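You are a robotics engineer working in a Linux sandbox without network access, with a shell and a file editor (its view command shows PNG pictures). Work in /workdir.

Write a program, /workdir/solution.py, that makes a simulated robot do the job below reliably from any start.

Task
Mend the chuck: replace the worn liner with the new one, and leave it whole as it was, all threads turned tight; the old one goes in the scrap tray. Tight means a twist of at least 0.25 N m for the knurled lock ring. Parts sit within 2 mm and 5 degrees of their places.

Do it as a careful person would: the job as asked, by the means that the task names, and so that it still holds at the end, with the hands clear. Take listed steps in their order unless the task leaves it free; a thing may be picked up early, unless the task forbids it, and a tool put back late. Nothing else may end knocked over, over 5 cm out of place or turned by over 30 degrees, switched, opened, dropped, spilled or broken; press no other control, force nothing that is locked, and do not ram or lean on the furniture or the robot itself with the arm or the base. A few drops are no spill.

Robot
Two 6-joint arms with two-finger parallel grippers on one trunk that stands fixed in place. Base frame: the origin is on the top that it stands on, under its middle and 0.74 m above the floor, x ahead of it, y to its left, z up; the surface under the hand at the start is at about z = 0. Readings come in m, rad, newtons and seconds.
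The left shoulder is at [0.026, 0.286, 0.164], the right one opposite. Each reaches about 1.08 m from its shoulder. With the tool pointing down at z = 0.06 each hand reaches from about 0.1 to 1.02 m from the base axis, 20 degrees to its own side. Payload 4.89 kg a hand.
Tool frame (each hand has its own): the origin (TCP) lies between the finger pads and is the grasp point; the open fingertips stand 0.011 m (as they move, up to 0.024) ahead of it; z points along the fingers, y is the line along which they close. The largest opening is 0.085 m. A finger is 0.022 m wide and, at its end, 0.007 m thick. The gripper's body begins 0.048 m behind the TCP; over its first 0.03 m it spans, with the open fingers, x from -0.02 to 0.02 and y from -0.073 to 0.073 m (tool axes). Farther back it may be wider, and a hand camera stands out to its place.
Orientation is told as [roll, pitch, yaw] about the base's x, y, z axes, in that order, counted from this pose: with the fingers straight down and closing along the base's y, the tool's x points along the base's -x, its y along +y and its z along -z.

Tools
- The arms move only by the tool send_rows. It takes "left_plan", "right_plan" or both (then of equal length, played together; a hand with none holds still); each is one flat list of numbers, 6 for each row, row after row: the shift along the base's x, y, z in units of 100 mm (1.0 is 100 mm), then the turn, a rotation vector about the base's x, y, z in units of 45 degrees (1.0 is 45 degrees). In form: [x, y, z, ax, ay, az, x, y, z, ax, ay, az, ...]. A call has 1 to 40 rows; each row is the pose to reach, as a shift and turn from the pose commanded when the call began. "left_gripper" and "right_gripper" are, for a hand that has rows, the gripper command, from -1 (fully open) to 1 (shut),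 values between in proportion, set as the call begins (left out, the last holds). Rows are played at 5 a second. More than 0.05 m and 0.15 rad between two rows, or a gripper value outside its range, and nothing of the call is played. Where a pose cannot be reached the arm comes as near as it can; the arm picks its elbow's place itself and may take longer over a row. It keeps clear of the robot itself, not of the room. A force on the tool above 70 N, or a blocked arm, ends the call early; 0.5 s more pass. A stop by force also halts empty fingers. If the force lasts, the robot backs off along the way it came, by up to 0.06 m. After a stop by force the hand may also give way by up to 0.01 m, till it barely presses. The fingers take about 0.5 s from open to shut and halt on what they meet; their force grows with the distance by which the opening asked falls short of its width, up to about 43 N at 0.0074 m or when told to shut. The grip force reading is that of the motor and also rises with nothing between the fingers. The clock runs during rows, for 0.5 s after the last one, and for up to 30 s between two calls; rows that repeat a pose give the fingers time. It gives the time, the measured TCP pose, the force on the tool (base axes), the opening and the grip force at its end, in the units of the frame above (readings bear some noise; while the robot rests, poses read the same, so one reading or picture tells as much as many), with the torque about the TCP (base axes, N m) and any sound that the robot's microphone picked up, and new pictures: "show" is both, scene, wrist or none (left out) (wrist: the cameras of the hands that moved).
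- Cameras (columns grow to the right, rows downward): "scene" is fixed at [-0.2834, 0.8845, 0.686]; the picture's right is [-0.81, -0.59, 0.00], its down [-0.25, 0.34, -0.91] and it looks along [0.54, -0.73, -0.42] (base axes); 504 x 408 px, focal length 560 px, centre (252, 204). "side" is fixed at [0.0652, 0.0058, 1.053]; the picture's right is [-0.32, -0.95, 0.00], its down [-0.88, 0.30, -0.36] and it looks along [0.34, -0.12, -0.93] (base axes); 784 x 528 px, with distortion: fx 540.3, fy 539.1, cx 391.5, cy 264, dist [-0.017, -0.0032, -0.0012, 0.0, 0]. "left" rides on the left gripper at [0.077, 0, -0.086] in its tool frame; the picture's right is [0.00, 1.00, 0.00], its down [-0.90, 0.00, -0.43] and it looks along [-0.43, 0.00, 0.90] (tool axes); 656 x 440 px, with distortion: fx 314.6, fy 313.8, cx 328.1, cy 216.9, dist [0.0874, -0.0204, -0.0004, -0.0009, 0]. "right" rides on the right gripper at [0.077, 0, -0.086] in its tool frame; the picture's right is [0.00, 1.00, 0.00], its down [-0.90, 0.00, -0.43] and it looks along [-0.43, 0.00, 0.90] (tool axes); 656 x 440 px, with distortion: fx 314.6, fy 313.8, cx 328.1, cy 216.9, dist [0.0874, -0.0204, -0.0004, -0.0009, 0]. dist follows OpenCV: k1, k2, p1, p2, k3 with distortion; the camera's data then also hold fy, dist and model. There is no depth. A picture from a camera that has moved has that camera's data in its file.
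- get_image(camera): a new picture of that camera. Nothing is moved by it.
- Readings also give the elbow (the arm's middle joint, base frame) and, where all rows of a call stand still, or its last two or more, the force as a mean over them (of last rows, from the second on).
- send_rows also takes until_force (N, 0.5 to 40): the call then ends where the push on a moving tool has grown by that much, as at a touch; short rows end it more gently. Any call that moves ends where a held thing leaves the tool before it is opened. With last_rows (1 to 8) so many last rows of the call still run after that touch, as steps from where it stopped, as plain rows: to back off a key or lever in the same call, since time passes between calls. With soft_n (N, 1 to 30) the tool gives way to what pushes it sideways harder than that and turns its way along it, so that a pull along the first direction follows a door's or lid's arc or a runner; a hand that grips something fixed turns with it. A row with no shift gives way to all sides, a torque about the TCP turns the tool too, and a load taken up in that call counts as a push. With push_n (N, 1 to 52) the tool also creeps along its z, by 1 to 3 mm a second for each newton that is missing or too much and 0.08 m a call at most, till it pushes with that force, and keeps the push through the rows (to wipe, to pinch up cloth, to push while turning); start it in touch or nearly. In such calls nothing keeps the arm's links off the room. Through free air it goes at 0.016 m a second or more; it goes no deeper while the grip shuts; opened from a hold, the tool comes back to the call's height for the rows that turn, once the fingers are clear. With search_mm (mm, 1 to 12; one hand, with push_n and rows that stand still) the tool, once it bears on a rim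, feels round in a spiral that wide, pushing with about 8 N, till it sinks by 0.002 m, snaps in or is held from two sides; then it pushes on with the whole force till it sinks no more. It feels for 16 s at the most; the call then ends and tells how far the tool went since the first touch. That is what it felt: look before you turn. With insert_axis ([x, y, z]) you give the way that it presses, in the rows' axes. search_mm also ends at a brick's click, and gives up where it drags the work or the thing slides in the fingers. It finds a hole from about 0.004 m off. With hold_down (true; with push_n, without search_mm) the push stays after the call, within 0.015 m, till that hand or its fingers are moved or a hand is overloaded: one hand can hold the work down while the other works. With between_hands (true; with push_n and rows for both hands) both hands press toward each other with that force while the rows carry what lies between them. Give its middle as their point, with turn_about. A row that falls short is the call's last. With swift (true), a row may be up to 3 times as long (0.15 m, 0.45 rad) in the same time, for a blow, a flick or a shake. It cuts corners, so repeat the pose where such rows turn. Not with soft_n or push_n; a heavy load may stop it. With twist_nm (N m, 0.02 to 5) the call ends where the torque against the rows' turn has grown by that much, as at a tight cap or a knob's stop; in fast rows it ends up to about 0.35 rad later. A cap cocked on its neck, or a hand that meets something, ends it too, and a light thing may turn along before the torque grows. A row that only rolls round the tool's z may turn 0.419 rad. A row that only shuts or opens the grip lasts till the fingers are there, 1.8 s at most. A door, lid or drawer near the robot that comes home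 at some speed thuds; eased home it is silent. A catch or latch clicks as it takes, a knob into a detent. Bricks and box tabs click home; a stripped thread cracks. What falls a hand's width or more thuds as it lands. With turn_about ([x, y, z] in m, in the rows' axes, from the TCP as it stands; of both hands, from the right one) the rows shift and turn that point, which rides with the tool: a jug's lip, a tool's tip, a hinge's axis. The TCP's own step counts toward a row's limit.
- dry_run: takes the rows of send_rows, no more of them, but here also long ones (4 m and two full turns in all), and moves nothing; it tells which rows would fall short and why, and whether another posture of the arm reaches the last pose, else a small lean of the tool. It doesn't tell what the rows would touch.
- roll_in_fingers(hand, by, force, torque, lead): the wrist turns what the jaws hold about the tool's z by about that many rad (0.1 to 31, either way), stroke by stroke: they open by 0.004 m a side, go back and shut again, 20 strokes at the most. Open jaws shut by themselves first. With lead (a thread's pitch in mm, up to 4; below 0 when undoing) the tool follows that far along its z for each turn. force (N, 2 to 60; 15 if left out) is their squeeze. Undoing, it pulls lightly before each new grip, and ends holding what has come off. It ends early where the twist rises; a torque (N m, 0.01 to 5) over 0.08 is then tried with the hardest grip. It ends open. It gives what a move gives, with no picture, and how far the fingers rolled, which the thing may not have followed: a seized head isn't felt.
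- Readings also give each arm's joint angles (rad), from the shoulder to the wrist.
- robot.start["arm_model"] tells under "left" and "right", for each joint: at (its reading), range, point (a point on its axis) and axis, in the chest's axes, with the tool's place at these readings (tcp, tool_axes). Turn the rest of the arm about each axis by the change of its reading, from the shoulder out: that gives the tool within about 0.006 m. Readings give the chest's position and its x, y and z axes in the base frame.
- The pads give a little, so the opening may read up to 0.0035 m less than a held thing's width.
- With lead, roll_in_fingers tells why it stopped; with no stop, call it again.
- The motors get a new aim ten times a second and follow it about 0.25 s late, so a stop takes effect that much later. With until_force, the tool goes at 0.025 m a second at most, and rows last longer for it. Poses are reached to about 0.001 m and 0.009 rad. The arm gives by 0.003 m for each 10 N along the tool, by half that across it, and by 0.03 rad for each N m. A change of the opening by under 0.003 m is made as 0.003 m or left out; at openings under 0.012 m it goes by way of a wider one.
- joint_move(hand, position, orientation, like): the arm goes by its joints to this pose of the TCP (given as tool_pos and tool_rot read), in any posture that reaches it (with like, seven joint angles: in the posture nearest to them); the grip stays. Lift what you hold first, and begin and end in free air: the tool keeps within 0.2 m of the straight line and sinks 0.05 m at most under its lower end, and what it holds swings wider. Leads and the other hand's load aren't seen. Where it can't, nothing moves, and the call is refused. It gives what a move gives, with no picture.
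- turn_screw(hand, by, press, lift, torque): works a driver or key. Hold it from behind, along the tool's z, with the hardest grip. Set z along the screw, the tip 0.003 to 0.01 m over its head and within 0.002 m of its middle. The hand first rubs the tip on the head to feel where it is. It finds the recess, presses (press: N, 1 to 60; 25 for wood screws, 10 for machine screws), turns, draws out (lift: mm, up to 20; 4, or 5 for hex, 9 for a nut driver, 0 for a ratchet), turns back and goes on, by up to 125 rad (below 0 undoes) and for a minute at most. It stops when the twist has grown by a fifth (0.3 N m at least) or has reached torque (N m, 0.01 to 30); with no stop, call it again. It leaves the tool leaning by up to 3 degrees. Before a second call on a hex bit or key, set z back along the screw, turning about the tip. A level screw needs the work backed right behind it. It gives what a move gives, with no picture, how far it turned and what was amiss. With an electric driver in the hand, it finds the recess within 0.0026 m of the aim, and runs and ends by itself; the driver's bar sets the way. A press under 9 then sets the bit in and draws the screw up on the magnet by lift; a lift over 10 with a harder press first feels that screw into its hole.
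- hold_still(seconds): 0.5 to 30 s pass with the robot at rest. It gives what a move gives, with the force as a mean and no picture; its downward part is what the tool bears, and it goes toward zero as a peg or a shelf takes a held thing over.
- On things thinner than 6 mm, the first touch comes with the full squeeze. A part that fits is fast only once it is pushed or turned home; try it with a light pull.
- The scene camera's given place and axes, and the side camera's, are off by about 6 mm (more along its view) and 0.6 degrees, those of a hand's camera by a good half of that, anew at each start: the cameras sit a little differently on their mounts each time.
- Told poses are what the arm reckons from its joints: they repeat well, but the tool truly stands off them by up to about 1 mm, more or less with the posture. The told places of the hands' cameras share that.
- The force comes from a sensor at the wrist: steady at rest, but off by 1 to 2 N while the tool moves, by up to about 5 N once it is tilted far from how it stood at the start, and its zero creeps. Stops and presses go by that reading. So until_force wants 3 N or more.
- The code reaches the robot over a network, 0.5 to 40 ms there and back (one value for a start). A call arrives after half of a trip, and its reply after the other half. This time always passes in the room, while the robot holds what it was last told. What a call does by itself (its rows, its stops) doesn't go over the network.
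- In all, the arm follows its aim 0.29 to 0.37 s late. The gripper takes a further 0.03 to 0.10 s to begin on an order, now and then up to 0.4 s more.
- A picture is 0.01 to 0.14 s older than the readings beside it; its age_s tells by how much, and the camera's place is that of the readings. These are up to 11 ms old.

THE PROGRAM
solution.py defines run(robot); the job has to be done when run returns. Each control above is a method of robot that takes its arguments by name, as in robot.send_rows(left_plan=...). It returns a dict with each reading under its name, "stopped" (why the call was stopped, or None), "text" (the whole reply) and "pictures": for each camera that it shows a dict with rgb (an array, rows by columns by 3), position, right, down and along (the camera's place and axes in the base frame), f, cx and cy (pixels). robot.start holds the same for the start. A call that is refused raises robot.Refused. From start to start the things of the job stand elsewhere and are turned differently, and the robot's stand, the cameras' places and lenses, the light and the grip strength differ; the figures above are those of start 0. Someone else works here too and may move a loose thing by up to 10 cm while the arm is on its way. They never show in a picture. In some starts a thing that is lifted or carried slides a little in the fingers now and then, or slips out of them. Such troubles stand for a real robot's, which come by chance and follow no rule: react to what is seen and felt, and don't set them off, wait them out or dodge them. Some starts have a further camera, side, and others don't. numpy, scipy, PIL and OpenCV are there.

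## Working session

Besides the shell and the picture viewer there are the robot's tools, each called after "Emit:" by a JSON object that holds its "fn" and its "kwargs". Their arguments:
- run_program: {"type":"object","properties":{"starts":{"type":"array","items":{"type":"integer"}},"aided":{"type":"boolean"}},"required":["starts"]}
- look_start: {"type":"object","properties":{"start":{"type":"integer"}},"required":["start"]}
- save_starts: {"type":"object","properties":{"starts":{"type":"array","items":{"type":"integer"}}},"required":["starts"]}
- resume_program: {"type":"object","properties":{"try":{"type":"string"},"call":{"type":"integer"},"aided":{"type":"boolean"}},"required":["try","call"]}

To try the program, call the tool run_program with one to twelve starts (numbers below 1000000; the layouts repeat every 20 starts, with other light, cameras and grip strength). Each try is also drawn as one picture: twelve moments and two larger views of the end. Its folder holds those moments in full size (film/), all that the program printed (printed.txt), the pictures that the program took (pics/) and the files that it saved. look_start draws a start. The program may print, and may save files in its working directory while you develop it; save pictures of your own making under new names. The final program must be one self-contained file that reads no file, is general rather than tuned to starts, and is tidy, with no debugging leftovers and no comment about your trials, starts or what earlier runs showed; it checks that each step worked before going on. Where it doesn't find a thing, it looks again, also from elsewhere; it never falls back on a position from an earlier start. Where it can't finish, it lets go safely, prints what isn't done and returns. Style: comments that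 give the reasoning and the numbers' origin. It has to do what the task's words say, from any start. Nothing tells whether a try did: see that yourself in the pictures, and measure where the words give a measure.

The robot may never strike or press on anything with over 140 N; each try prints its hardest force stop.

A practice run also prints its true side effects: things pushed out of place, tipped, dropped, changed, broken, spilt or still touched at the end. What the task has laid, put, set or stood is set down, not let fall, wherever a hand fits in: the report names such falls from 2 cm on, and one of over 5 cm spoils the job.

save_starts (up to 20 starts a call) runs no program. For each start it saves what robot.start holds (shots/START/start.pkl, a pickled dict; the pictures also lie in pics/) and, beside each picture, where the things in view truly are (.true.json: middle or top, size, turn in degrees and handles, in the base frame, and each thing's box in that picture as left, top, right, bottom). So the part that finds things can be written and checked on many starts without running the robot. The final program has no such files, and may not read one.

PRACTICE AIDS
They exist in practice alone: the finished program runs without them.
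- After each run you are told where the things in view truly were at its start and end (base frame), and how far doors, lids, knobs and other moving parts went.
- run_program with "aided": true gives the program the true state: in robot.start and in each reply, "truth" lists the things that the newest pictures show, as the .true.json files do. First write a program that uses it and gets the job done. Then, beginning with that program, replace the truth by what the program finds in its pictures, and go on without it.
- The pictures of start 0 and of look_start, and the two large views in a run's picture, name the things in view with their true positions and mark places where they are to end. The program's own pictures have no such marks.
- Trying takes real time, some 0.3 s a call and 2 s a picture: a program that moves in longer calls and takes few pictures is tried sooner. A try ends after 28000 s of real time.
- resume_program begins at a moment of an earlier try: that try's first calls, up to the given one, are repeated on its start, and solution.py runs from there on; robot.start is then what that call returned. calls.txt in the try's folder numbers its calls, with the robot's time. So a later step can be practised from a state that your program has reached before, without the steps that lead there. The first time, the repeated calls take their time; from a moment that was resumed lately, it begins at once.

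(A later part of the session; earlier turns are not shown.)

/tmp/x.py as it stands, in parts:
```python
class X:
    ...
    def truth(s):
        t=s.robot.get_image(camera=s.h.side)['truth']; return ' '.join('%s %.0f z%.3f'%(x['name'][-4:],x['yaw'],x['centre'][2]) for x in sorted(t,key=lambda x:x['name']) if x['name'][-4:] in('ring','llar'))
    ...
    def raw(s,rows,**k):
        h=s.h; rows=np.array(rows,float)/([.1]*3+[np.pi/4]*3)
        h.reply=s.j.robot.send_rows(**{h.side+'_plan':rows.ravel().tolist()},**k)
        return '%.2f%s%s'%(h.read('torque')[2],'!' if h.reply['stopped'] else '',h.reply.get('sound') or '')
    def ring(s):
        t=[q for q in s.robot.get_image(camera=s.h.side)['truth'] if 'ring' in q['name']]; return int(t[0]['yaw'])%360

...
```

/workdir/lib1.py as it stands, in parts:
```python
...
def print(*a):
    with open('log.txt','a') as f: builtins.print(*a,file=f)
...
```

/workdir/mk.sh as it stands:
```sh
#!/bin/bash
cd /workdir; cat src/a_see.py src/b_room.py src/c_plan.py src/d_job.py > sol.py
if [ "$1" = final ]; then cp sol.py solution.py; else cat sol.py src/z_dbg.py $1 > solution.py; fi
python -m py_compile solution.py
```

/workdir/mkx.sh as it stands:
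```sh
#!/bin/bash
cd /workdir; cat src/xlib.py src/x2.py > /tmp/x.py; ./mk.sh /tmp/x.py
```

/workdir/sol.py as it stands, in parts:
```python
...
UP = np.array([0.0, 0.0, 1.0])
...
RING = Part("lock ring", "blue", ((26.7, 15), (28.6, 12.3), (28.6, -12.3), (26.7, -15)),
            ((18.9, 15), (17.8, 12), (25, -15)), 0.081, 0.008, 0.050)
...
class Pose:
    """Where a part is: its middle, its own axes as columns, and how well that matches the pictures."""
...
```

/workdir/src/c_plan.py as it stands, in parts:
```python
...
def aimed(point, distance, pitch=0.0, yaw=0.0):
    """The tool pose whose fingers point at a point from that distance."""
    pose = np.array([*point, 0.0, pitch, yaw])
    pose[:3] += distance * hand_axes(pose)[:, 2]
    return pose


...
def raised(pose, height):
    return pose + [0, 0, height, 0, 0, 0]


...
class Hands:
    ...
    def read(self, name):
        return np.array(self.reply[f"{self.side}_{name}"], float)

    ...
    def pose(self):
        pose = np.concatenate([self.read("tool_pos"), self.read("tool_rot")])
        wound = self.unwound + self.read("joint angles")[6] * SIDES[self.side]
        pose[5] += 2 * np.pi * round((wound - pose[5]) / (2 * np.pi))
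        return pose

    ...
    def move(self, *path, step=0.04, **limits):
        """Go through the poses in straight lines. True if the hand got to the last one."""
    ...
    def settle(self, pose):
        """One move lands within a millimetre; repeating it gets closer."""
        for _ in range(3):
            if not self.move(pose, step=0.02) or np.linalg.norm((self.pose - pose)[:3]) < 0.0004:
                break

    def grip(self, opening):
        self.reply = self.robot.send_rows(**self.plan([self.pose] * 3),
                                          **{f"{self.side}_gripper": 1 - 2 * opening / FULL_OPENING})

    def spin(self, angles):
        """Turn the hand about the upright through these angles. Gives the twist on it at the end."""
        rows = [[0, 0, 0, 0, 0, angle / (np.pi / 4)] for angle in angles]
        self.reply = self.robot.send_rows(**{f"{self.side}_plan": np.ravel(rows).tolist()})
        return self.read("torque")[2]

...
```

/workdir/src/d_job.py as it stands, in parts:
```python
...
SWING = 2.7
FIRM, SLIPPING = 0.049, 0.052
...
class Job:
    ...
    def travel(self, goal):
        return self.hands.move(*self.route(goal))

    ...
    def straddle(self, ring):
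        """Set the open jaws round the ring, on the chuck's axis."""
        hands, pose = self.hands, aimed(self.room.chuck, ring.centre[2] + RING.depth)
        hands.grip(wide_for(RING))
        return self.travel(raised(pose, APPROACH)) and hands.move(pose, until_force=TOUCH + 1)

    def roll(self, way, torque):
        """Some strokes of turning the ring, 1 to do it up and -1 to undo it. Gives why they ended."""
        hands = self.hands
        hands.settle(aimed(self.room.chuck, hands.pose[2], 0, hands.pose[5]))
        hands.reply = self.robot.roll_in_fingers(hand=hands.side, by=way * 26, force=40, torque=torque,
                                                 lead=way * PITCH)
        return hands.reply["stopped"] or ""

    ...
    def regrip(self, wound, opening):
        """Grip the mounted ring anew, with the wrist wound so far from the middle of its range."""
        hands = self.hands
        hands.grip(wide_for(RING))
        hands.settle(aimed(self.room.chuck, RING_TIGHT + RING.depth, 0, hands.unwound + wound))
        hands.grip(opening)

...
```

```bash
cd /workdir; python an.py 055 | cut -c1-200 | awk '/=====/{n=0} {n++; if(n<26 || /seq:/) print}'
```

```text
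===== runs/055_start11 t done: put it together with the new liner; tighten the lock ring; see that the worn liner is still in the scrap tray. | calls 698 shots 106 real 1195
   271.9 #149 fit [shot33,shot34] worn liner ([0.2088 0.0998 0.0693] tilt 4.6 m 0.80) line 0.80 cover 0.78 ERR [-1.2 -0.2 -0.7] true tilt 0
   319.0 #205 fit [shot44] new liner ([0.1772 0.26 0.0108] tilt 1.0 m 0.00) line 0.00 cover 0.00 ERR [32.2 42. -1.2] true tilt 0
   319.0 #205 < still_there False
   360.8 #259 < lies_right False
   383.8 #278 < lay False
   404.8 #295 < lies_right False
   425.1 #312 fit [shot72] new liner ([0.2055 0.0996 0.0801] tilt 10.3 m 0.64) line 0.64 cover 0.92 ERR [-3.5 0.6 2.1] true tilt 14
   432.2 #320 fit [shot73,shot74] new liner ([0.2069 0.0997 0.0748] tilt 6.8 m 0.68) line 0.68 cover 0.90 ERR [-2.1 -0.3 -0.2] true tilt 15
   432.2 #320 < lies_right False
   436.7 #324 fit [shot75] new liner ([0.2065 0.0996 0.0762] tilt 7.7 m 0.65) line 0.65 cover 0.88 ERR [-2.5 -0.4 1.2] true tilt 15
   439.5 #326 fit [shot76] new liner ([0.2068 0.1 0.0753] tilt 9.2 m 0.53) line 0.53 cover 0.89 ERR [-2.2 -0. 0.3] true tilt 15
   464.1 #346 < lies_right False
   485.1 #363 fit [shot87] new liner ([0.2065 0.0998 0.08 ] tilt 8.0 m 0.66) line 0.66 cover 0.93 ERR [-2.5 -0.2 1. ] true tilt 9
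   487.0 #365 < lay False
   507.4 #382 < lies_right False
   542.9 #422 fit [shot100,shot101] collar ([0.0675 0.2386 0.0048] tilt 176.4 m 0.59) line 0.59 cover 0.63 ERR [ 0.5 -0.4 -3.2] true tilt 0
   551.0 #436 fit [shot102] collar ([0.0654 0.2397 0.0063] tilt 177.8 m 0.62) line 0.62 cover 0.92 ERR [-1.6 0.7 -1.7] true tilt 0
   553.9 #438 fit [shot103] collar ([0.0657 0.2392 0.0065] tilt 179.2 m 0.76) line 0.76 cover 0.89 ERR [-1.3 0.2 -1.5] true tilt 0
   557.6 #441 fit [shot104] collar ([0.0663 0.2397 0.0356] tilt 179.8 m 0.64) line 0.64 cover 0.91 ERR [-0.7 -0.3 -0.4] true tilt 0
   557.6 #467 < choose None
   557.6 #467 < lay False
   557.6 #493 < choose None
   557.6 #493 < lay False
   557.6 #514 < choose None
   seq: <> #34 lock #70 collar #142 worn #175 new #406 collar | dry fails 335
===== runs/055_start16 Done: . | calls 549 shots 77 real 1571
   230.4 #88 move left [0.5013 0.1348 0.1433 0. 0. 0. ] -> [0.4887 0.1314 0.1445 0.001 0.002 0.002 ] F [-0.7 -0.3 0. ] False stopped in row 7 (left hand): the held thing left the
   232.9 #90 < check_hold False hold [-0.0013 0.0002 -0.0163] lean -0.001
   232.9 #90 < lay False
   seq: <> #34 lock #70 collar <> #108 worn #141 new #173 collar <> #208 lock <> #541 worn | dry fails 0
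===== runs/055_start17 Done: . | calls 395 shots 75 real 1171
   221.1 #81 fit [shot24] collar ([0.2596 0.0496 0.0775] tilt 4.9 m 0.85) line 0.85 cover 0.81 ERR [-0.4 -0.4 -1.5] true tilt 0
   346.5 #177 fit [shot48,shot49] new liner ([0.2587 0.0493 0.0684] tilt 6.2 m 0.74) line 0.74 cover 0.85 ERR [-1.3 -0.7 -1.6] true tilt 0
   353.7 #184 fit [shot50,shot51] collar ([ 0.1351 -0.0605 0.0057] tilt 5.3 m 0.87) line 0.87 cover 0.94 ERR [-0.9 -0.5 -2.3] true tilt 0
   358.7 #188 fit [shot52] collar ([ 0.1349 -0.0608 0.0066] tilt 5.0 m 0.84) line 0.84 cover 0.94 ERR [-1.1 -0.8 -1.4] true tilt 0
   380.8 #208 fit [shot57,shot58] collar ([0.26 0.0496 0.077 ] tilt 6.2 m 0.87) line 0.87 cover 0.80 ERR [ 0. -0.4 -2. ] true tilt 0
   seq: <> #34 lock #70 collar <> #109 worn #142 new <> #177 collar #208 lock <> #387 worn | dry fails 0
===== runs/055_start2 Done: . | calls 548 shots 80 real 1554
   215.2 #78 fit [shot24] collar ([ 0.3121 -0.051 0.0762] tilt 2.8 m 0.85) line 0.85 cover 0.84 ERR [ 2.1 -1. -2.8] true tilt 0
   347.9 #184 fit [shot52] collar ([0.3594 0.0936 0.0097] tilt 2.7 m 0.05) line 0.31 cover 0.09 ERR [-34.6 34.6 1.7] true tilt 0
   347.9 #184 < still_there False
   seq: <> #34 lock #67 collar <> #106 worn #139 new <> #174 collar #222 lock <> #540 worn | dry fails 0
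===== runs/055_start3 Done: . | calls 676 shots 123 real 1733
   268.2 #118 fit [shot35] worn liner ([0.3574 0.0994 0.0713] tilt 3.0 m 0.65) line 0.65 cover 0.70 ERR [-2.6 -0.6 1.3] true tilt 0
   284.7 #131 fit [shot39] worn liner ([ 0.3411 -0.0692 0.015 ] tilt 6.3 m 0.39) line 0.39 cover 0.67 ERR [-0.9 -0.2 -1. ] true tilt 0
   346.1 #187 move left [0.3608 0.0999 0.1428 0. 0. 0. ] -> [ 0.3616 0.1062 0.1426 0. -0.004 -0.002 ] F [ 0.2 0.3 -0.3] False stopped in row 11 (left hand): the held thing left t
   348.6 #189 < check_hold False hold [-0.001 0.0002 -0.0146] lean -0.003
   348.6 #189 < lay False
   365.2 #214 < inspect None
   383.2 #232 fit [shot68,shot69] collar ([0.3676 0.1731 0.0123] tilt 163.3 m 0.41) line 0.53 cover 0.47 ERR [ 1.6 1.1 -3.7] true tilt 20
   385.4 #233 < choose None
   400.6 #243 fit [shot70,shot71] collar ([0.3674 0.1723 0.0111] tilt 18.1 m 0.37) line 0.60 cover 0.37 ERR [ 1.4 0.3 -4.9] true tilt 20
   408.7 #255 fit [shot74,shot75] collar ([0.3658 0.1726 0.0143] tilt 21.8 m 0.46) line 0.62 cover 0.45 ERR [-0.2 0.6 -1.7] true tilt 20
   410.9 #256 < choose None
   426.8 #266 fit [shot76,shot77] collar ([0.3662 0.1725 0.0126] tilt 19.5 m 0.32) line 0.61 cover 0.31 ERR [ 0.2 0.5 -3.4] true tilt 20
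   431.2 #272 fit [shot78,shot79] collar ([0.3688 0.1737 0.0096] tilt 164.9 m 0.47) line 0.52 cover 0.54 ERR [ 2.8 1.7 -6.4] true tilt 20
   433.4 #273 < choose None
   459.4 #301 < inspect None
   seq: <> #34 lock #68 collar #105 worn #139 new #170 collar <> <> <> <> <> <> #357 lock #668 worn | dry fails 0
===== runs/055_start5 Done: . | calls 698 shots 91 real 1758
   211.5 #75 fit [shot22,shot23] collar ([0.2109 0.0009 0.0771] tilt 6.2 m 0.84) line 0.84 cover 0.81 ERR [ 0.9 0.9 -1.9] true tilt 0
   216.1 #79 fit [shot24] collar ([0.2115 0.0006 0.0765] tilt 6.0 m 0.79) line 0.79 cover 0.84 ERR [ 1.5 0.6 -2.5] true tilt 0
   218.8 #81 fit [shot25] collar ([0.2113 0.0007 0.0766] tilt 7.0 m 0.64) line 0.64 cover 0.86 ERR [ 1.3 0.7 -2.4] true tilt 0
   281.3 #128 fit [shot38] worn liner ([ 0.1934 -0.1976 0.047 ] tilt 2.1 m 0.63) line 0.63 cover 0.83 ERR [ 2.4 -0.6 -2. ] true tilt 0
   321.2 #202 < choose None
   321.2 #202 < lay False
   321.2 #232 < choose None
   321.2 #232 < lay False
   326.8 #239 fit [shot46] new liner ([0.1206 0.2258 0.0695] tilt 0.6 m 0.72) line 0.72 cover 0.93 ERR [ 1.6 1.8 -1.5] true tilt 1
   329.1 #241 fit [shot47] new liner ([0.1203 0.2249 0.0426] tilt 0.4 m 0.70) line 0.70 cover 0.94 ERR [ 1.3 1.9 -1.4] true tilt 1
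   341.6 #253 < lies_right False
   384.9 #301 < lies_right False
   413.4 #327 fit [shot62,shot63] new liner ([ 0.2112 -0.0009 0.0681] tilt 4.0 m 0.76) line 0.76 cover 0.91 ERR [ 2.2 -0.9 -1.9] true tilt 0
   463.2 #367 fit [shot73,shot74] collar ([0.2115 0.0006 0.0771] tilt 5.2 m 0.84) line 0.84 cover 0.82 ERR [ 1.5 0.6 -1.9] true tilt 0
   seq: <> #34 lock #68 collar <> #107 worn #138 new <> <> #327 collar <> #367 lock <> #690 worn | dry fails 101
```

```bash
cd /workdir; cat > src/x2.py <<'E'

def run(robot):
    x=X(robot); h=x.h; j=x.j; x.c=j.room.chuck=np.array([.3595,.1005,0]); print(x.truth())
    for i,(dz,v,op) in enumerate([(0,.39,.052),(-.005,.39,.052),(0,.39,.052),(0,.15,.052),(0,.39,.052),(-.005,.39,.049),(0,.39,.052),(-.002,.39,.052),(-.008,.39,.049),(.003,.39,.049)]):
        j.regrip(-SWING,FIRM); a0=x.ring()
        t0=h.spin([.05,.1,.15,.15,.15])
        h.spin(np.linspace(0,3,9)[1:]); a=x.ring()
        j.regrip(SWING,op)
        x.raw([[0,0,dz,0,0,0]]*3); F=h.read('contact_force')[2]
        T=x.spin(-(a-70)%360*0-np.radians((a-70)%360),v,dz=-.0015 if dz<0 else 0)
        print('dz',dz,'v',v,op,'from',a0,'test %.2f'%t0,'back',a,'F',F,'fwd',x.ring(),T,'F',h.read('contact_force'),'z %.4f'%h.pose[2])
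    h.grip(.07)
E
sed -i 's/T=x.spin(-(a-70)%360\*0-np.radians((a-70)%360)/T=x.spin(-min(5.4,np.radians((a-70)%360))/' src/x2.py; ./mkx.sh
```

```text
(no output)
```

Emit:
{"fn": "resume_program", "kwargs": {"try": "055_start16", "call": 270, "aided": true}}

```text
start 16: the program ran to its end; ended at 799 s after 163 calls; force stops 0; side effects: none; picture: runs/056_start16/film.png
truly, at the start (base frame, m): new liner middle [0.491, 0.022, 0.012], turned 40.0 degrees; brass collar middle [0.36, 0.1, 0.079], turned -90.0 degrees; knurled lock ring middle [0.36, 0.1, 0.075], turned -90.0 degrees; worn liner middle [0.36, 0.1, 0.07], turned -90.0 degrees; scrap tray top [0.441, -0.145, 0.004], turned -57.0 degrees; scrap tray middle [0.441, -0.145, 0.018], turned -57.0 degrees; leaflet middle [0.68, 0.015, 0.133], turned -103.0 degrees; lotion bottle middle [0.67, -0.37, 0.072], turned -110.0 degrees; lotion bottle middle [0.71, -0.445, 0.072], turned -96.0 degrees
truly, at the end (base frame, m): new liner middle [0.36, 0.1, 0.07], turned 39.0 degrees; brass collar middle [0.36, 0.099, 0.078], turned -92.0 degrees; knurled lock ring middle [0.36, 0.1, 0.075], turned 83.0 degrees; worn liner middle [0.439, -0.146, 0.016], turned -90.0 degrees; scrap tray top [0.441, -0.145, 0.004], turned -57.0 degrees; scrap tray middle [0.441, -0.145, 0.018], turned -57.0 degrees; leaflet middle [0.68, 0.015, 0.133], turned -103.0 degrees; lotion bottle middle [0.64, -0.5, 0.072], turned -82.0 degrees; lotion bottle middle [0.67, -0.37, 0.072], turned -110.0 degrees
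llar -92 z0.078 ring 177 z0.075
dz 0 v 0.39 0.052 from 177 test -0.10 back 359 F 3.7 fwd 162 0.12 F [ 1.2 -1.4  0.6] z 0.0825
dz -0.005 v 0.39 0.052 from 162 test -0.08 back 341 F 14.1 fwd 85 0.54 F [ 4.6 -0.6  5.3] z 0.0790
dz 0 v 0.39 0.052 from 85 test -0.29 back 251 F 0.6 fwd 87 0.55 F [-0.6  0.4  0.5] z 0.0827
dz 0 v 0.15 0.052 from 87 test -0.20 back 253 F 0.8 fwd 86 0.43 F [ 1.3 -0.3  0.8] z 0.0823
dz 0 v 0.39 0.052 from 86 test -0.20 back 252 F 3.1 fwd 86 0.45 F [-0.6  1.1  1.1] z 0.0820
dz -0.005 v 0.39 0.049 from 86 test -0.35 back 252 F 14.1 fwd 83 0.78 F [-2.4 -0.3  9.7] z 0.0798
dz 0 v 0.39 0.052 from 83 test 0.27 back 252 F 0.5 fwd 86 0.43 F [1.3 2.8 0.5] z 0.0825
dz -0.002 v 0.39 0.052 from 86 test -0.35 back 251 F 5.3 fwd 87 0.45 F [-0.8  1.1  2. ] z 0.0804
dz -0.008 v 0.39 0.049 from 87 test -0.25 back 252 F 20.5 fwd 85 0.74 F [ 1.4 -2.3 10.7] z 0.0771
dz 0.003 v 0.39 0.049 from 85 test -0.26 back 251 F -6.2 fwd 83 1.04 F [-0.3 -1.  -6.5] z 0.0838
```

```bash
cd /workdir; cat > src/x2.py <<'E'

def run(robot):
    x=X(robot); h=x.h; j=x.j; x.c=j.room.chuck=np.array([.3595,.1005,0]); print(x.truth())
    for i,(dz,v,op) in enumerate([(-.005,.39,.052),(-.003,.39,.052),(-.005,.15,.052),(0,.39,.052),(-.005,.39,.052),(-.005,.39,.049),(-.007,.39,.052),(-.002,.39,.052),(-.005,.05,.052),(-.005,.39,.052),(0,.15,.052),(-.005,.39,.052)]):
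        j.regrip(-SWING,SLIPPING); a0=x.ring()
        t0=' '.join('%.2f'%h.spin([.03]*3) for _ in range(6)); a1=x.ring()
        h.grip(FIRM)
        x.spin(np.radians((335-a1)%360),.39,dz=0); a=x.ring()
        j.regrip(SWING,op)
        x.raw([[0,0,dz,0,0,0]]*3); F=h.read('contact_force')[2]
        if v<.1:
            x.spin(-.5,.3,dz=0)
            for _ in range(2): x.spin(-2,v,dz=-.0006)
            T=x.spin(-.5,v,dz=0)
        else: T=x.spin(-5.0,v,dz=-.0015 if dz<0 else 0)
        print('from',a0,'test',t0,a1,'back',a,'| dz',dz,'v',v,op,'F',F,'fwd',x.ring(),T,'F',h.read('contact_force'),'z %.4f'%h.pose[2])
    h.grip(.07)
E
./mkx.sh
```

```text
(no output)
```

Emit:
{"fn": "resume_program", "kwargs": {"try": "055_start16", "call": 270, "aided": true}}

```text
start 16: the program ran to its end; ended at 938 s after 286 calls; force stops 0; side effects: none; picture: runs/057_start16/film.png
truly, at the start (base frame, m): new liner middle [0.491, 0.022, 0.012], turned 40.0 degrees; brass collar middle [0.36, 0.1, 0.079], turned -90.0 degrees; knurled lock ring middle [0.36, 0.1, 0.075], turned -90.0 degrees; worn liner middle [0.36, 0.1, 0.07], turned -90.0 degrees; scrap tray top [0.441, -0.145, 0.004], turned -57.0 degrees; scrap tray middle [0.441, -0.145, 0.018], turned -57.0 degrees; leaflet middle [0.68, 0.015, 0.133], turned -103.0 degrees; lotion bottle middle [0.67, -0.37, 0.072], turned -110.0 degrees; lotion bottle middle [0.71, -0.445, 0.072], turned -96.0 degrees
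truly, at the end (base frame, m): new liner middle [0.36, 0.1, 0.069], turned 41.0 degrees; brass collar middle [0.36, 0.099, 0.078], turned -87.0 degrees; knurled lock ring middle [0.36, 0.1, 0.074], turned 82.0 degrees; worn liner middle [0.439, -0.146, 0.016], turned -90.0 degrees; scrap tray top [0.441, -0.145, 0.004], turned -57.0 degrees; scrap tray middle [0.441, -0.145, 0.018], turned -57.0 degrees; leaflet middle [0.68, 0.015, 0.133], turned -103.0 degrees; lotion bottle middle [0.64, -0.5, 0.072], turned -82.0 degrees; lotion bottle middle [0.67, -0.37, 0.072], turned -110.0 degrees
llar -92 z0.078 ring 177 z0.075
from 178 test -0.16 -0.24 -0.13 -0.08 -0.06 -0.02 185 back 335 | dz -0.005 v 0.39 0.052 F 14.1 fwd 87 0.17 F [ 0.7 -1.2  0.8] z 0.0762
from 87 test -0.35 -0.40 0.16 -0.14 -0.18 -0.16 87 back 89 | dz -0.003 v 0.39 0.052 F 5.9 fwd 78 0.39 F [-0.9  0.7  4.4] z 0.0792
from 78 test 0.03 -0.06 0.43 -0.11 -0.33 -0.53 79 back 82 | dz -0.005 v 0.15 0.052 F 13.2 fwd 81 0.34 F [ 2.2 -2.8  0.9] z 0.0757
from 81 test -0.19 -0.26 -0.10 0.15 0.25 -0.01 81 back 303 | dz 0 v 0.39 0.052 F 1.6 fwd 83 0.32 F [-0.3 -0.5  1.2] z 0.0828
from 83 test -0.37 -0.27 -0.13 -0.13 0.30 -0.01 83 back 334 | dz -0.005 v 0.39 0.052 F 14.1 fwd 85 0.24 F [ 2.8 -4.   4.2] z 0.0773
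from 85 test -0.43 -0.18 -0.37 -0.02 0.03 0.11 85 back 332 | dz -0.005 v 0.39 0.049 F 12.5 fwd 80 0.47 F [0.8 1.6 8. ] z 0.0774
from 80 test -0.30 -0.22 0.04 0.04 -0.18 -0.52 80 back 275 | dz -0.007 v 0.39 0.052 F 12.7 fwd 82 0.43 F [ 0.  -0.4  1.6] z 0.0748
from 82 test 0.08 -0.27 0.01 -0.06 -0.01 -0.17 82 back 304 | dz -0.002 v 0.39 0.052 F 8.6 fwd 83 0.33 F [-1.6  1.4  3.8] z 0.0793
from 83 test -0.30 -0.12 -0.18 -0.15 -0.06 0.14 84 back 332 | dz -0.005 v 0.05 0.052 F 14.1 fwd 86 0.24 F [ 4.7 -2.5  1. ] z 0.0757
from 86 test -0.39 -0.34 -0.37 -0.25 0.11 0.41 87 back 330 | dz -0.005 v 0.39 0.052 F 14.1 fwd 83 0.16 F [ 1.1 -2.2  3. ] z 0.0781
from 83 test -0.29 -0.34 -0.15 -0.11 -0.12 -0.18 83 back 334 | dz 0 v 0.15 0.052 F 0.8 fwd 89 0.06 F [ 4.  -4.5  0.7] z 0.0833
from 89 test -0.42 -0.32 -0.45 -0.40 -0.27 -0.10 89 back 327 | dz -0.005 v 0.39 0.052 F 14.1 fwd 82 0.36 F [ 3.1 -3.   3.8] z 0.0767
```

```bash
cd /workdir; cat > src/x2.py <<'E'

def run(robot):
    x=X(robot); h=x.h; j=x.j; h.side='left'
    t={q['name']:q for q in robot.start['truth']}; x.c=j.room.chuck=np.array(t['knurled lock ring']['centre'])*[1,1,0]
    k=int(abs(t['new liner']['yaw']))%3
    dz,v,op,tw=[(-.005,.39,.052,{}),(-.005,.15,.052,{'twist_nm':.4}),(-.007,.15,.049,{'twist_nm':.5})][k]
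    h.side='right'; h.move(raised(h.pose,.05)); j.travel(aimed((0.38,-.5,.38),0)); h.side='left'
    h.move(raised(h.pose,.38-h.pose[2])); h.move(aimed(x.c,.38)); h.move(aimed(x.c,.15))
    j.room.parts[RING]=Pose(x.c+UP*.075,np.eye(3)); j.straddle(j.room.parts[RING]); j.roll(1,.5)
    out='V%d %d'%(k,x.ring())
    for i in range(3):
        j.regrip(-SWING,FIRM)
        h.spin(np.linspace(0,3,9)[1:]); a=x.ring()
        j.regrip(SWING,op)
        x.raw([[0,0,dz,0,0,0]]*3); F=h.read('contact_force')[2]
        T=x.spin(-5.4,v,dz=-.0015,**tw)
        out+=' | back %d F%.0f fwd %d %s left %.1f z%.4f'%(a,F,x.ring(),T,h.pose[5]-h.unwound+SWING,h.pose[2])
    h.grip(.073); h.move(aimed(x.c,.083,0,h.pose[5])); why=j.roll(1,.5)
    print(out,'| roll',h.reply['fingers rolled'],x.ring())
E
./mkx.sh
```

```text
(no output)
```

Emit:
{"fn": "run_program", "kwargs": {"starts": [0,1,2,3,4,6,7,8,9,10,13,14], "aided": true}}

```text
start 0: the program ran to its end; ended at 133 s after 59 calls; force stops 0; side effects: none; picture: runs/058_start0/film.png
truly, at the start (base frame, m): new liner middle [0.352, 0.097, 0.012], turned -57.0 degrees; brass collar middle [0.36, -0.05, 0.079], turned -90.0 degrees; knurled lock ring middle [0.36, -0.05, 0.075], turned -90.0 degrees; worn liner middle [0.36, -0.05, 0.07], turned -90.0 degrees; scrap tray top [0.263, -0.264, 0.004], turned -73.0 degrees; leaflet middle [0.586, 0.064, 0.133], turned -90.0 degrees; lotion bottle middle [0.67, -0.52, 0.072], turned -110.0 degrees; lotion bottle middle [0.71, -0.595, 0.072], turned -96.0 degrees; lotion bottle middle [0.64, -0.65, 0.072], turned -82.0 degrees
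truly, at the end (base frame, m): new liner middle [0.352, 0.097, 0.012], turned -57.0 degrees; brass collar middle [0.36, -0.05, 0.078], turned -91.0 degrees; knurled lock ring middle [0.36, -0.05, 0.074], turned 83.0 degrees; worn liner middle [0.36, -0.05, 0.07], turned -90.0 degrees; scrap tray top [0.263, -0.264, 0.004], turned -73.0 degrees; leaflet middle [0.586, 0.064, 0.133], turned -90.0 degrees; scrap tray middle [0.263, -0.264, 0.018], turned -73.0 degrees; lotion bottle middle [0.67, -0.52, 0.072], turned -110.0 degrees; lotion bottle middle [0.64, -0.65, 0.072], turned -82.0 degrees
V0 213 | back 24 F13 fwd 91 0.57 left 0.0 z0.0790 | back 259 F12 fwd 83 0.14 left 0.0 z0.0760 | back 256 F12 fwd 85 0.10 left 0.0 z0.0763 | roll 0.0 83

start 1: the program ran to its end; ended at 139 s after 60 calls; force stops 0; side effects: none; picture: runs/058_start1/film.png
truly, at the start (base frame, m): new liner middle [0.188, 0.116, 0.012], turned -166.0 degrees; brass collar middle [0.36, 0.1, 0.079], turned -90.0 degrees; knurled lock ring middle [0.36, 0.1, 0.075], turned -90.0 degrees; worn liner middle [0.36, 0.1, 0.07], turned -90.0 degrees; scrap tray top [0.233, -0.003, 0.004], turned -80.0 degrees; leaflet middle [0.602, 0.156, 0.133], turned -109.0 degrees; scrap tray middle [0.233, -0.003, 0.018], turned -80.0 degrees
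truly, at the end (base frame, m): new liner middle [0.188, 0.116, 0.012], turned -166.0 degrees; brass collar middle [0.36, 0.1, 0.078], turned -90.0 degrees; knurled lock ring middle [0.36, 0.1, 0.074], turned 78.0 degrees; worn liner middle [0.36, 0.1, 0.07], turned -90.0 degrees; scrap tray top [0.233, -0.003, 0.004], turned -80.0 degrees; scrap tray middle [0.233, -0.003, 0.018], turned -80.0 degrees; leaflet middle [0.602, 0.156, 0.133], turned -109.0 degrees; lotion bottle middle [0.64, -0.5, 0.072], turned -82.0 degrees; lotion bottle middle [0.67, -0.37, 0.072], turned -110.0 degrees
V1 212 | back 24 F12 fwd 86 -0.63! left 0.3 z0.0790 | back 259 F13 fwd 88 -0.57! left 2.4 z0.0810 | back 261 F14 fwd 88 -0.54! left 2.4 z0.0803 | roll 0.122 78

start 2: the program ran to its end; ended at 124 s after 54 calls; force stops 0; side effects: none; picture: runs/058_start2/film.png
truly, at the start (base frame, m): new liner middle [0.242, 0.117, 0.012], turned -34.0 degrees; brass collar middle [0.31, -0.05, 0.079], turned -90.0 degrees; knurled lock ring middle [0.31, -0.05, 0.075], turned -90.0 degrees; worn liner middle [0.31, -0.05, 0.07], turned -90.0 degrees; scrap tray top [0.294, -0.226, 0.004], turned -61.0 degrees; lotion bottle middle [0.62, -0.52, 0.072], turned -110.0 degrees; leaflet middle [0.593, -0.104, 0.133], turned -105.0 degrees; lotion bottle middle [0.66, -0.595, 0.072], turned -96.0 degrees; lotion bottle middle [0.59, -0.65, 0.072], turned -82.0 degrees; scrap tray middle [0.294, -0.226, 0.018], turned -61.0 degrees
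truly, at the end (base frame, m): new liner middle [0.242, 0.117, 0.012], turned -34.0 degrees; brass collar middle [0.31, -0.05, 0.078], turned -89.0 degrees; knurled lock ring middle [0.31, -0.05, 0.074], turned 89.0 degrees; worn liner middle [0.31, -0.05, 0.07], turned -89.0 degrees; scrap tray top [0.294, -0.226, 0.004], turned -61.0 degrees; scrap tray middle [0.294, -0.226, 0.018], turned -61.0 degrees; leaflet middle [0.593, -0.104, 0.133], turned -105.0 degrees; lotion bottle middle [0.62, -0.52, 0.072], turned -110.0 degrees; lotion bottle middle [0.59, -0.65, 0.072], turned -82.0 degrees; lotion bottle middle [0.66, -0.595, 0.072], turned -96.0 degrees
V1 209 | back 21 F13 fwd 90 -0.34! left 0.1 z0.0776 | back 105 F13 fwd 93 -0.38! left 4.9 z0.0790 | back 255 F14 fwd 92 -0.47! left 2.3 z0.0778 | roll 0.0 89

start 3: the program ran to its end; ended at 128 s after 57 calls; force stops 0; side effects: none; picture: runs/058_start3/film.png
truly, at the start (base frame, m): new liner middle [0.461, 0.1, 0.012], turned -45.0 degrees; brass collar middle [0.36, 0.1, 0.079], turned -90.0 degrees; knurled lock ring middle [0.36, 0.1, 0.075], turned -90.0 degrees; worn liner middle [0.36, 0.1, 0.07], turned -90.0 degrees; scrap tray top [0.342, -0.07, 0.004], turned -115.0 degrees; leaflet middle [0.635, 0.134, 0.133], turned -88.0 degrees; scrap tray middle [0.342, -0.07, 0.018], turned -115.0 degrees; lotion bottle middle [0.67, -0.37, 0.072], turned -110.0 degrees; lotion bottle middle [0.71, -0.445, 0.072], turned -96.0 degrees
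truly, at the end (base frame, m): new liner middle [0.461, 0.1, 0.012], turned -45.0 degrees; brass collar middle [0.36, 0.1, 0.078], turned -90.0 degrees; knurled lock ring middle [0.36, 0.1, 0.074], turned 80.0 degrees; worn liner middle [0.36, 0.1, 0.069], turned -90.0 degrees; scrap tray top [0.342, -0.07, 0.004], turned -115.0 degrees; scrap tray middle [0.342, -0.07, 0.018], turned -115.0 degrees; leaflet middle [0.635, 0.134, 0.133], turned -88.0 degrees; lotion bottle middle [0.64, -0.5, 0.072], turned -82.0 degrees; lotion bottle middle [0.67, -0.37, 0.072], turned -110.0 degrees
V0 209 | back 22 F11 fwd 88 0.21 left 0.0 z0.0780 | back 88 F10 fwd 81 0.49 left 0.0 z0.0757 | back 117 F6 fwd 80 0.41 left 0.0 z0.0757 | roll 0.0 80

start 4: the program ran to its end; ended at 134 s after 65 calls; force stops 0; side effects: none; picture: runs/058_start4/film.png
truly, at the start (base frame, m): new liner middle [0.207, 0.248, 0.012], turned -124.0 degrees; brass collar middle [0.36, 0.1, 0.079], turned -90.0 degrees; knurled lock ring middle [0.36, 0.1, 0.075], turned -90.0 degrees; worn liner middle [0.36, 0.1, 0.07], turned -90.0 degrees; scrap tray top [0.314, -0.072, 0.004], turned -101.0 degrees; scrap tray middle [0.314, -0.072, 0.018], turned -101.0 degrees; leaflet middle [0.616, 0.148, 0.133], turned -108.0 degrees; lotion bottle middle [0.67, -0.37, 0.072], turned -110.0 degrees
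truly, at the end (base frame, m): new liner middle [0.207, 0.248, 0.012], turned -124.0 degrees; brass collar middle [0.36, 0.1, 0.078], turned -89.0 degrees; knurled lock ring middle [0.36, 0.1, 0.074], turned 88.0 degrees; worn liner middle [0.36, 0.1, 0.069], turned -90.0 degrees; scrap tray top [0.314, -0.072, 0.004], turned -101.0 degrees; scrap tray middle [0.314, -0.072, 0.018], turned -101.0 degrees; leaflet middle [0.616, 0.148, 0.133], turned -108.0 degrees; lotion bottle middle [0.64, -0.5, 0.072], turned -82.0 degrees; lotion bottle middle [0.67, -0.37, 0.072], turned -110.0 degrees
V1 215 | back 28 F13 fwd 101 -0.04! left 0.2 z0.0791 | back 273 F13 fwd 92 -0.22! left 1.9 z0.0787 | back 118 F13 fwd 91 -0.57! left 4.5 z0.0784 | roll 0.0 88

start 6: the program ran to its end; ended at 121 s after 63 calls; force stops 0; side effects: none; picture: runs/058_start6/film.png
truly, at the start (base frame, m): new liner middle [0.399, 0.313, 0.012], turned -147.0 degrees; brass collar middle [0.36, 0.1, 0.079], turned -90.0 degrees; knurled lock ring middle [0.36, 0.1, 0.075], turned -90.0 degrees; worn liner middle [0.36, 0.1, 0.07], turned -90.0 degrees; scrap tray top [0.235, 0.092, 0.004], turned -83.0 degrees; leaflet middle [0.576, 0.032, 0.133], turned -87.0 degrees; scrap tray middle [0.235, 0.092, 0.018], turned -83.0 degrees
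truly, at the end (base frame, m): new liner middle [0.399, 0.313, 0.012], turned -147.0 degrees; brass collar middle [0.36, 0.1, 0.078], turned -90.0 degrees; knurled lock ring middle [0.36, 0.1, 0.074], turned 81.0 degrees; worn liner middle [0.36, 0.1, 0.07], turned -90.0 degrees; scrap tray top [0.235, 0.092, 0.004], turned -83.0 degrees; scrap tray middle [0.235, 0.092, 0.018], turned -83.0 degrees; leaflet middle [0.576, 0.032, 0.133], turned -87.0 degrees; lotion bottle middle [0.64, -0.5, 0.072], turned -82.0 degrees; lotion bottle middle [0.67, -0.37, 0.072], turned -110.0 degrees
V0 211 | back 23 F11 fwd 84 0.63 left 0.0 z0.0780 | back 243 F14 fwd 80 0.47 left 0.0 z0.0754 | back 213 F13 fwd 81 -0.32! left 1.9 z0.0752 | roll 0.157 81

start 7: the program ran to its end; ended at 130 s after 59 calls; force stops 0; side effects: none; picture: runs/058_start7/film.png
truly, at the start (base frame, m): new liner middle [0.061, 0.149, 0.012], turned -114.0 degrees; brass collar middle [0.26, 0.1, 0.079], turned -90.0 degrees; knurled lock ring middle [0.26, 0.1, 0.075], turned -90.0 degrees; worn liner middle [0.26, 0.1, 0.07], turned -90.0 degrees; scrap tray top [0.165, -0.064, 0.004], turned -67.0 degrees; leaflet middle [0.57, 0.065, 0.133], turned -90.0 degrees; lotion bottle middle [0.57, -0.37, 0.072], turned -110.0 degrees
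truly, at the end (base frame, m): new liner middle [0.061, 0.149, 0.012], turned -114.0 degrees; brass collar middle [0.26, 0.1, 0.078], turned -90.0 degrees; knurled lock ring middle [0.26, 0.1, 0.074], turned 79.0 degrees; worn liner middle [0.26, 0.1, 0.07], turned -90.0 degrees; scrap tray top [0.165, -0.064, 0.004], turned -67.0 degrees; scrap tray middle [0.165, -0.064, 0.018], turned -67.0 degrees; leaflet middle [0.57, 0.065, 0.133], turned -90.0 degrees; lotion bottle middle [0.54, -0.5, 0.072], turned -82.0 degrees; lotion bottle middle [0.57, -0.37, 0.072], turned -110.0 degrees; lotion bottle middle [0.61, -0.445, 0.072], turned -96.0 degrees
V0 212 | back 25 F15 fwd 90 0.08 left -0.0 z0.0788 | back 262 F15 fwd 80 0.43 left 0.0 z0.0757 | back 205 F13 fwd 79 0.46 left 0.0 z0.0758 | roll 0.0 79

start 8: the program ran to its end; ended at 134 s after 60 calls; force stops 0; side effects: none; picture: runs/058_start8/film.png
truly, at the start (base frame, m): new liner middle [0.228, 0.148, 0.012], turned 76.0 degrees; brass collar middle [0.31, 0.05, 0.079], turned -90.0 degrees; knurled lock ring middle [0.31, 0.05, 0.075], turned -90.0 degrees; worn liner middle [0.31, 0.05, 0.07], turned -90.0 degrees; scrap tray top [0.368, -0.158, 0.004], turned -111.0 degrees; leaflet middle [0.604, -0.043, 0.133], turned -91.0 degrees; scrap tray middle [0.368, -0.158, 0.018], turned -111.0 degrees; lotion bottle middle [0.62, -0.42, 0.072], turned -110.0 degrees
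truly, at the end (base frame, m): new liner middle [0.228, 0.148, 0.012], turned 76.0 degrees; brass collar middle [0.31, 0.05, 0.078], turned -90.0 degrees; knurled lock ring middle [0.31, 0.05, 0.074], turned 86.0 degrees; worn liner middle [0.31, 0.05, 0.07], turned -90.0 degrees; scrap tray top [0.368, -0.158, 0.004], turned -111.0 degrees; scrap tray middle [0.368, -0.158, 0.018], turned -111.0 degrees; leaflet middle [0.604, -0.043, 0.133], turned -91.0 degrees; lotion bottle middle [0.59, -0.55, 0.072], turned -82.0 degrees; lotion bottle middle [0.62, -0.42, 0.072], turned -110.0 degrees; lotion bottle middle [0.66, -0.495, 0.072], turned -96.0 degrees
V1 209 | back 22 F12 fwd 93 0.45 left 0.0 z0.0771 | back 265 F14 fwd 92 -0.28! left 2.1 z0.0783 | back 263 F14 fwd 92 -0.45! left 2.1 z0.0780 | roll 0.0 86

start 9: the program ran to its end; ended at 127 s after 56 calls; force stops 0; side effects: none; picture: runs/058_start9/film.png
truly, at the start (base frame, m): new liner middle [0.251, 0.179, 0.012], turned -165.0 degrees; brass collar middle [0.36, 0.1, 0.079], turned -90.0 degrees; knurled lock ring middle [0.36, 0.1, 0.075], turned -90.0 degrees; worn liner middle [0.36, 0.1, 0.07], turned -90.0 degrees; scrap tray top [0.423, -0.126, 0.004], turned -81.0 degrees; scrap tray middle [0.423, -0.126, 0.018], turned -81.0 degrees; leaflet middle [0.558, 0.17, 0.133], turned -89.0 degrees; lotion bottle middle [0.67, -0.37, 0.072], turned -110.0 degrees
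truly, at the end (base frame, m): new liner middle [0.251, 0.179, 0.012], turned -165.0 degrees; brass collar middle [0.36, 0.1, 0.078], turned -90.0 degrees; knurled lock ring middle [0.36, 0.1, 0.074], turned 79.0 degrees; worn liner middle [0.36, 0.1, 0.069], turned -90.0 degrees; scrap tray top [0.423, -0.126, 0.004], turned -81.0 degrees; leaflet middle [0.558, 0.17, 0.133], turned -89.0 degrees; scrap tray middle [0.423, -0.126, 0.018], turned -81.0 degrees; lotion bottle middle [0.64, -0.5, 0.072], turned -82.0 degrees; lotion bottle middle [0.67, -0.37, 0.072], turned -110.0 degrees
V0 211 | back 23 F11 fwd 87 0.37 left 0.0 z0.0786 | back 88 F14 fwd 80 0.57 left 0.0 z0.0755 | back 211 F12 fwd 79 0.68 left 0.0 z0.0757 | roll 0.0 79

start 10: the program ran to its end; ended at 136 s after 63 calls; force stops 0; side effects: none; picture: runs/058_start10/film.png
truly, at the start (base frame, m): new liner middle [0.168, -0.015, 0.012], turned -168.0 degrees; brass collar middle [0.31, 0.1, 0.079], turned -90.0 degrees; knurled lock ring middle [0.31, 0.1, 0.075], turned -90.0 degrees; worn liner middle [0.31, 0.1, 0.07], turned -90.0 degrees; scrap tray top [0.273, -0.07, 0.004], turned -74.0 degrees; leaflet middle [0.537, 0.029, 0.133], turned -77.0 degrees; lotion bottle middle [0.62, -0.37, 0.072], turned -110.0 degrees; scrap tray middle [0.273, -0.07, 0.018], turned -74.0 degrees; lotion bottle middle [0.66, -0.445, 0.072], turned -96.0 degrees; lotion bottle middle [0.59, -0.5, 0.072], turned -82.0 degrees
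truly, at the end (base frame, m): new liner middle [0.168, -0.015, 0.012], turned -168.0 degrees; brass collar middle [0.31, 0.1, 0.078], turned -88.0 degrees; knurled lock ring middle [0.31, 0.1, 0.074], turned 77.0 degrees; worn liner middle [0.31, 0.1, 0.069], turned -89.0 degrees; scrap tray top [0.273, -0.07, 0.004], turned -74.0 degrees; scrap tray middle [0.273, -0.07, 0.018], turned -74.0 degrees; leaflet middle [0.537, 0.029, 0.133], turned -77.0 degrees; lotion bottle middle [0.59, -0.5, 0.072], turned -82.0 degrees; lotion bottle middle [0.62, -0.37, 0.072], turned -110.0 degrees; lotion bottle middle [0.66, -0.445, 0.072], turned -96.0 degrees
V0 214 | back 26 F12 fwd 84 0.55 left 0.0 z0.0805 | back 148 F14 fwd 78 0.62 left 0.0 z0.0755 | back 208 F15 fwd 77 0.71 left 0.0 z0.0753 | roll 0.0 77

start 13: the program ran to its end; ended at 144 s after 62 calls; force stops 0; side effects: none; picture: runs/058_start13/film.png
truly, at the start (base frame, m): new liner middle [0.048, 0.179, 0.012], turned -163.0 degrees; brass collar middle [0.31, 0.1, 0.079], turned -90.0 degrees; knurled lock ring middle [0.31, 0.1, 0.075], turned -90.0 degrees; worn liner middle [0.31, 0.1, 0.07], turned -90.0 degrees; scrap tray top [0.181, -0.054, 0.004], turned -76.0 degrees; leaflet middle [0.624, 0.043, 0.133], turned -97.0 degrees; scrap tray middle [0.181, -0.054, 0.018], turned -76.0 degrees
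truly, at the end (base frame, m): new liner middle [0.048, 0.179, 0.012], turned -163.0 degrees; brass collar middle [0.31, 0.1, 0.078], turned -90.0 degrees; knurled lock ring middle [0.31, 0.1, 0.074], turned 85.0 degrees; worn liner middle [0.31, 0.1, 0.07], turned -90.0 degrees; scrap tray top [0.181, -0.054, 0.004], turned -76.0 degrees; scrap tray middle [0.181, -0.054, 0.018], turned -76.0 degrees; leaflet middle [0.624, 0.043, 0.133], turned -97.0 degrees; lotion bottle middle [0.59, -0.5, 0.072], turned -82.0 degrees; lotion bottle middle [0.62, -0.37, 0.072], turned -110.0 degrees; lotion bottle middle [0.66, -0.445, 0.072], turned -96.0 degrees
V1 209 | back 21 F5 fwd 92 -0.19! left 0.4 z0.0786 | back 264 F7 fwd 91 -0.03! left 2.5 z0.0784 | back 263 F7 fwd 92 -0.07! left 1.9 z0.0775 | roll 1.082 85

start 14: the program ran to its end; ended at 139 s after 65 calls; force stops 0; side effects: none; picture: runs/058_start14/film.png
truly, at the start (base frame, m): new liner middle [0.203, 0.2, 0.012], turned -35.0 degrees; brass collar middle [0.36, 0.1, 0.079], turned -90.0 degrees; knurled lock ring middle [0.36, 0.1, 0.075], turned -90.0 degrees; worn liner middle [0.36, 0.1, 0.07], turned -90.0 degrees; scrap tray top [0.295, -0.091, 0.004], turned -102.0 degrees; leaflet middle [0.57, 0.023, 0.133], turned -86.0 degrees; lotion bottle middle [0.67, -0.37, 0.072], turned -110.0 degrees; scrap tray middle [0.295, -0.091, 0.018], turned -102.0 degrees
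truly, at the end (base frame, m): new liner middle [0.203, 0.2, 0.012], turned -35.0 degrees; brass collar middle [0.36, 0.1, 0.078], turned -89.0 degrees; knurled lock ring middle [0.36, 0.1, 0.074], turned 79.0 degrees; worn liner middle [0.36, 0.1, 0.07], turned -90.0 degrees; scrap tray top [0.295, -0.091, 0.004], turned -102.0 degrees; scrap tray middle [0.295, -0.091, 0.018], turned -102.0 degrees; leaflet middle [0.57, 0.023, 0.133], turned -86.0 degrees; lotion bottle middle [0.64, -0.5, 0.072], turned -82.0 degrees; lotion bottle middle [0.67, -0.37, 0.072], turned -110.0 degrees
V2 209 | back 21 F19 fwd 88 -0.75! left 0.3 z0.0806 | back 89 F19 fwd 95 -0.28! left 5.4 z0.0812 | back 269 F21 fwd 87 -0.41! left 2.3 z0.0806 | roll 0.0 79
```

```bash
cd /workdir; cat > src/x2.py <<'E'

def run(robot):
    x=X(robot); h=x.h; j=x.j; h.side='left'
    t={q['name']:q for q in robot.start['truth']}; x.c=j.room.chuck=np.array(t['knurled lock ring']['centre'])*[1,1,0]
    h.side='right'; h.move(raised(h.pose,.05)); j.travel(aimed((0.38,-.5,.38),0)); h.side='left'
    h.move(raised(h.pose,.38-h.pose[2])); h.move(aimed(x.c,.38)); h.move(aimed(x.c,.15))
    j.room.parts[RING]=Pose(x.c+UP*.075,np.eye(3)); j.straddle(j.room.parts[RING]); j.roll(1,.5)
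    out='%d'%(x.ring())
    j.regrip(-SWING,FIRM); out+=' grip %.0f'%h.read('grasp_force')
    h.spin(np.linspace(0,3,9)[1:]); a=x.ring()
    j.regrip(SWING,FIRM)
    T=x.raw([[0,0,-.005+a_*.002/2/np.pi,0,0,a_] for a_ in np.r_[0,0,np.linspace(0,-5.4,37)]],twist_nm=.4)
    out+=' | back %d fwd %d %s left %.1f z%.4f %s'%(a,x.ring(),T,h.pose[5]-h.unwound+SWING,h.pose[2],(h.reply['stopped'] or '')[:90])
    for tq in (.75,1.0,2.0):
        h.grip(.073); h.settle(aimed(x.c,.083,0,0))
        h.reply=o=robot.roll_in_fingers(hand='left',by=4,force=40,torque=tq,lead=2)
        out+='\n  %.2f: %s %d %s %s'%(tq,o['fingers rolled'],x.ring(),o['stopped'],o.get('sound'))
    print(out)
E
sed -i 's/(.75,1.0,2.0)/(.75,1.0)/' src/x2.py; ./mkx.sh
```

```text
(no output)
```

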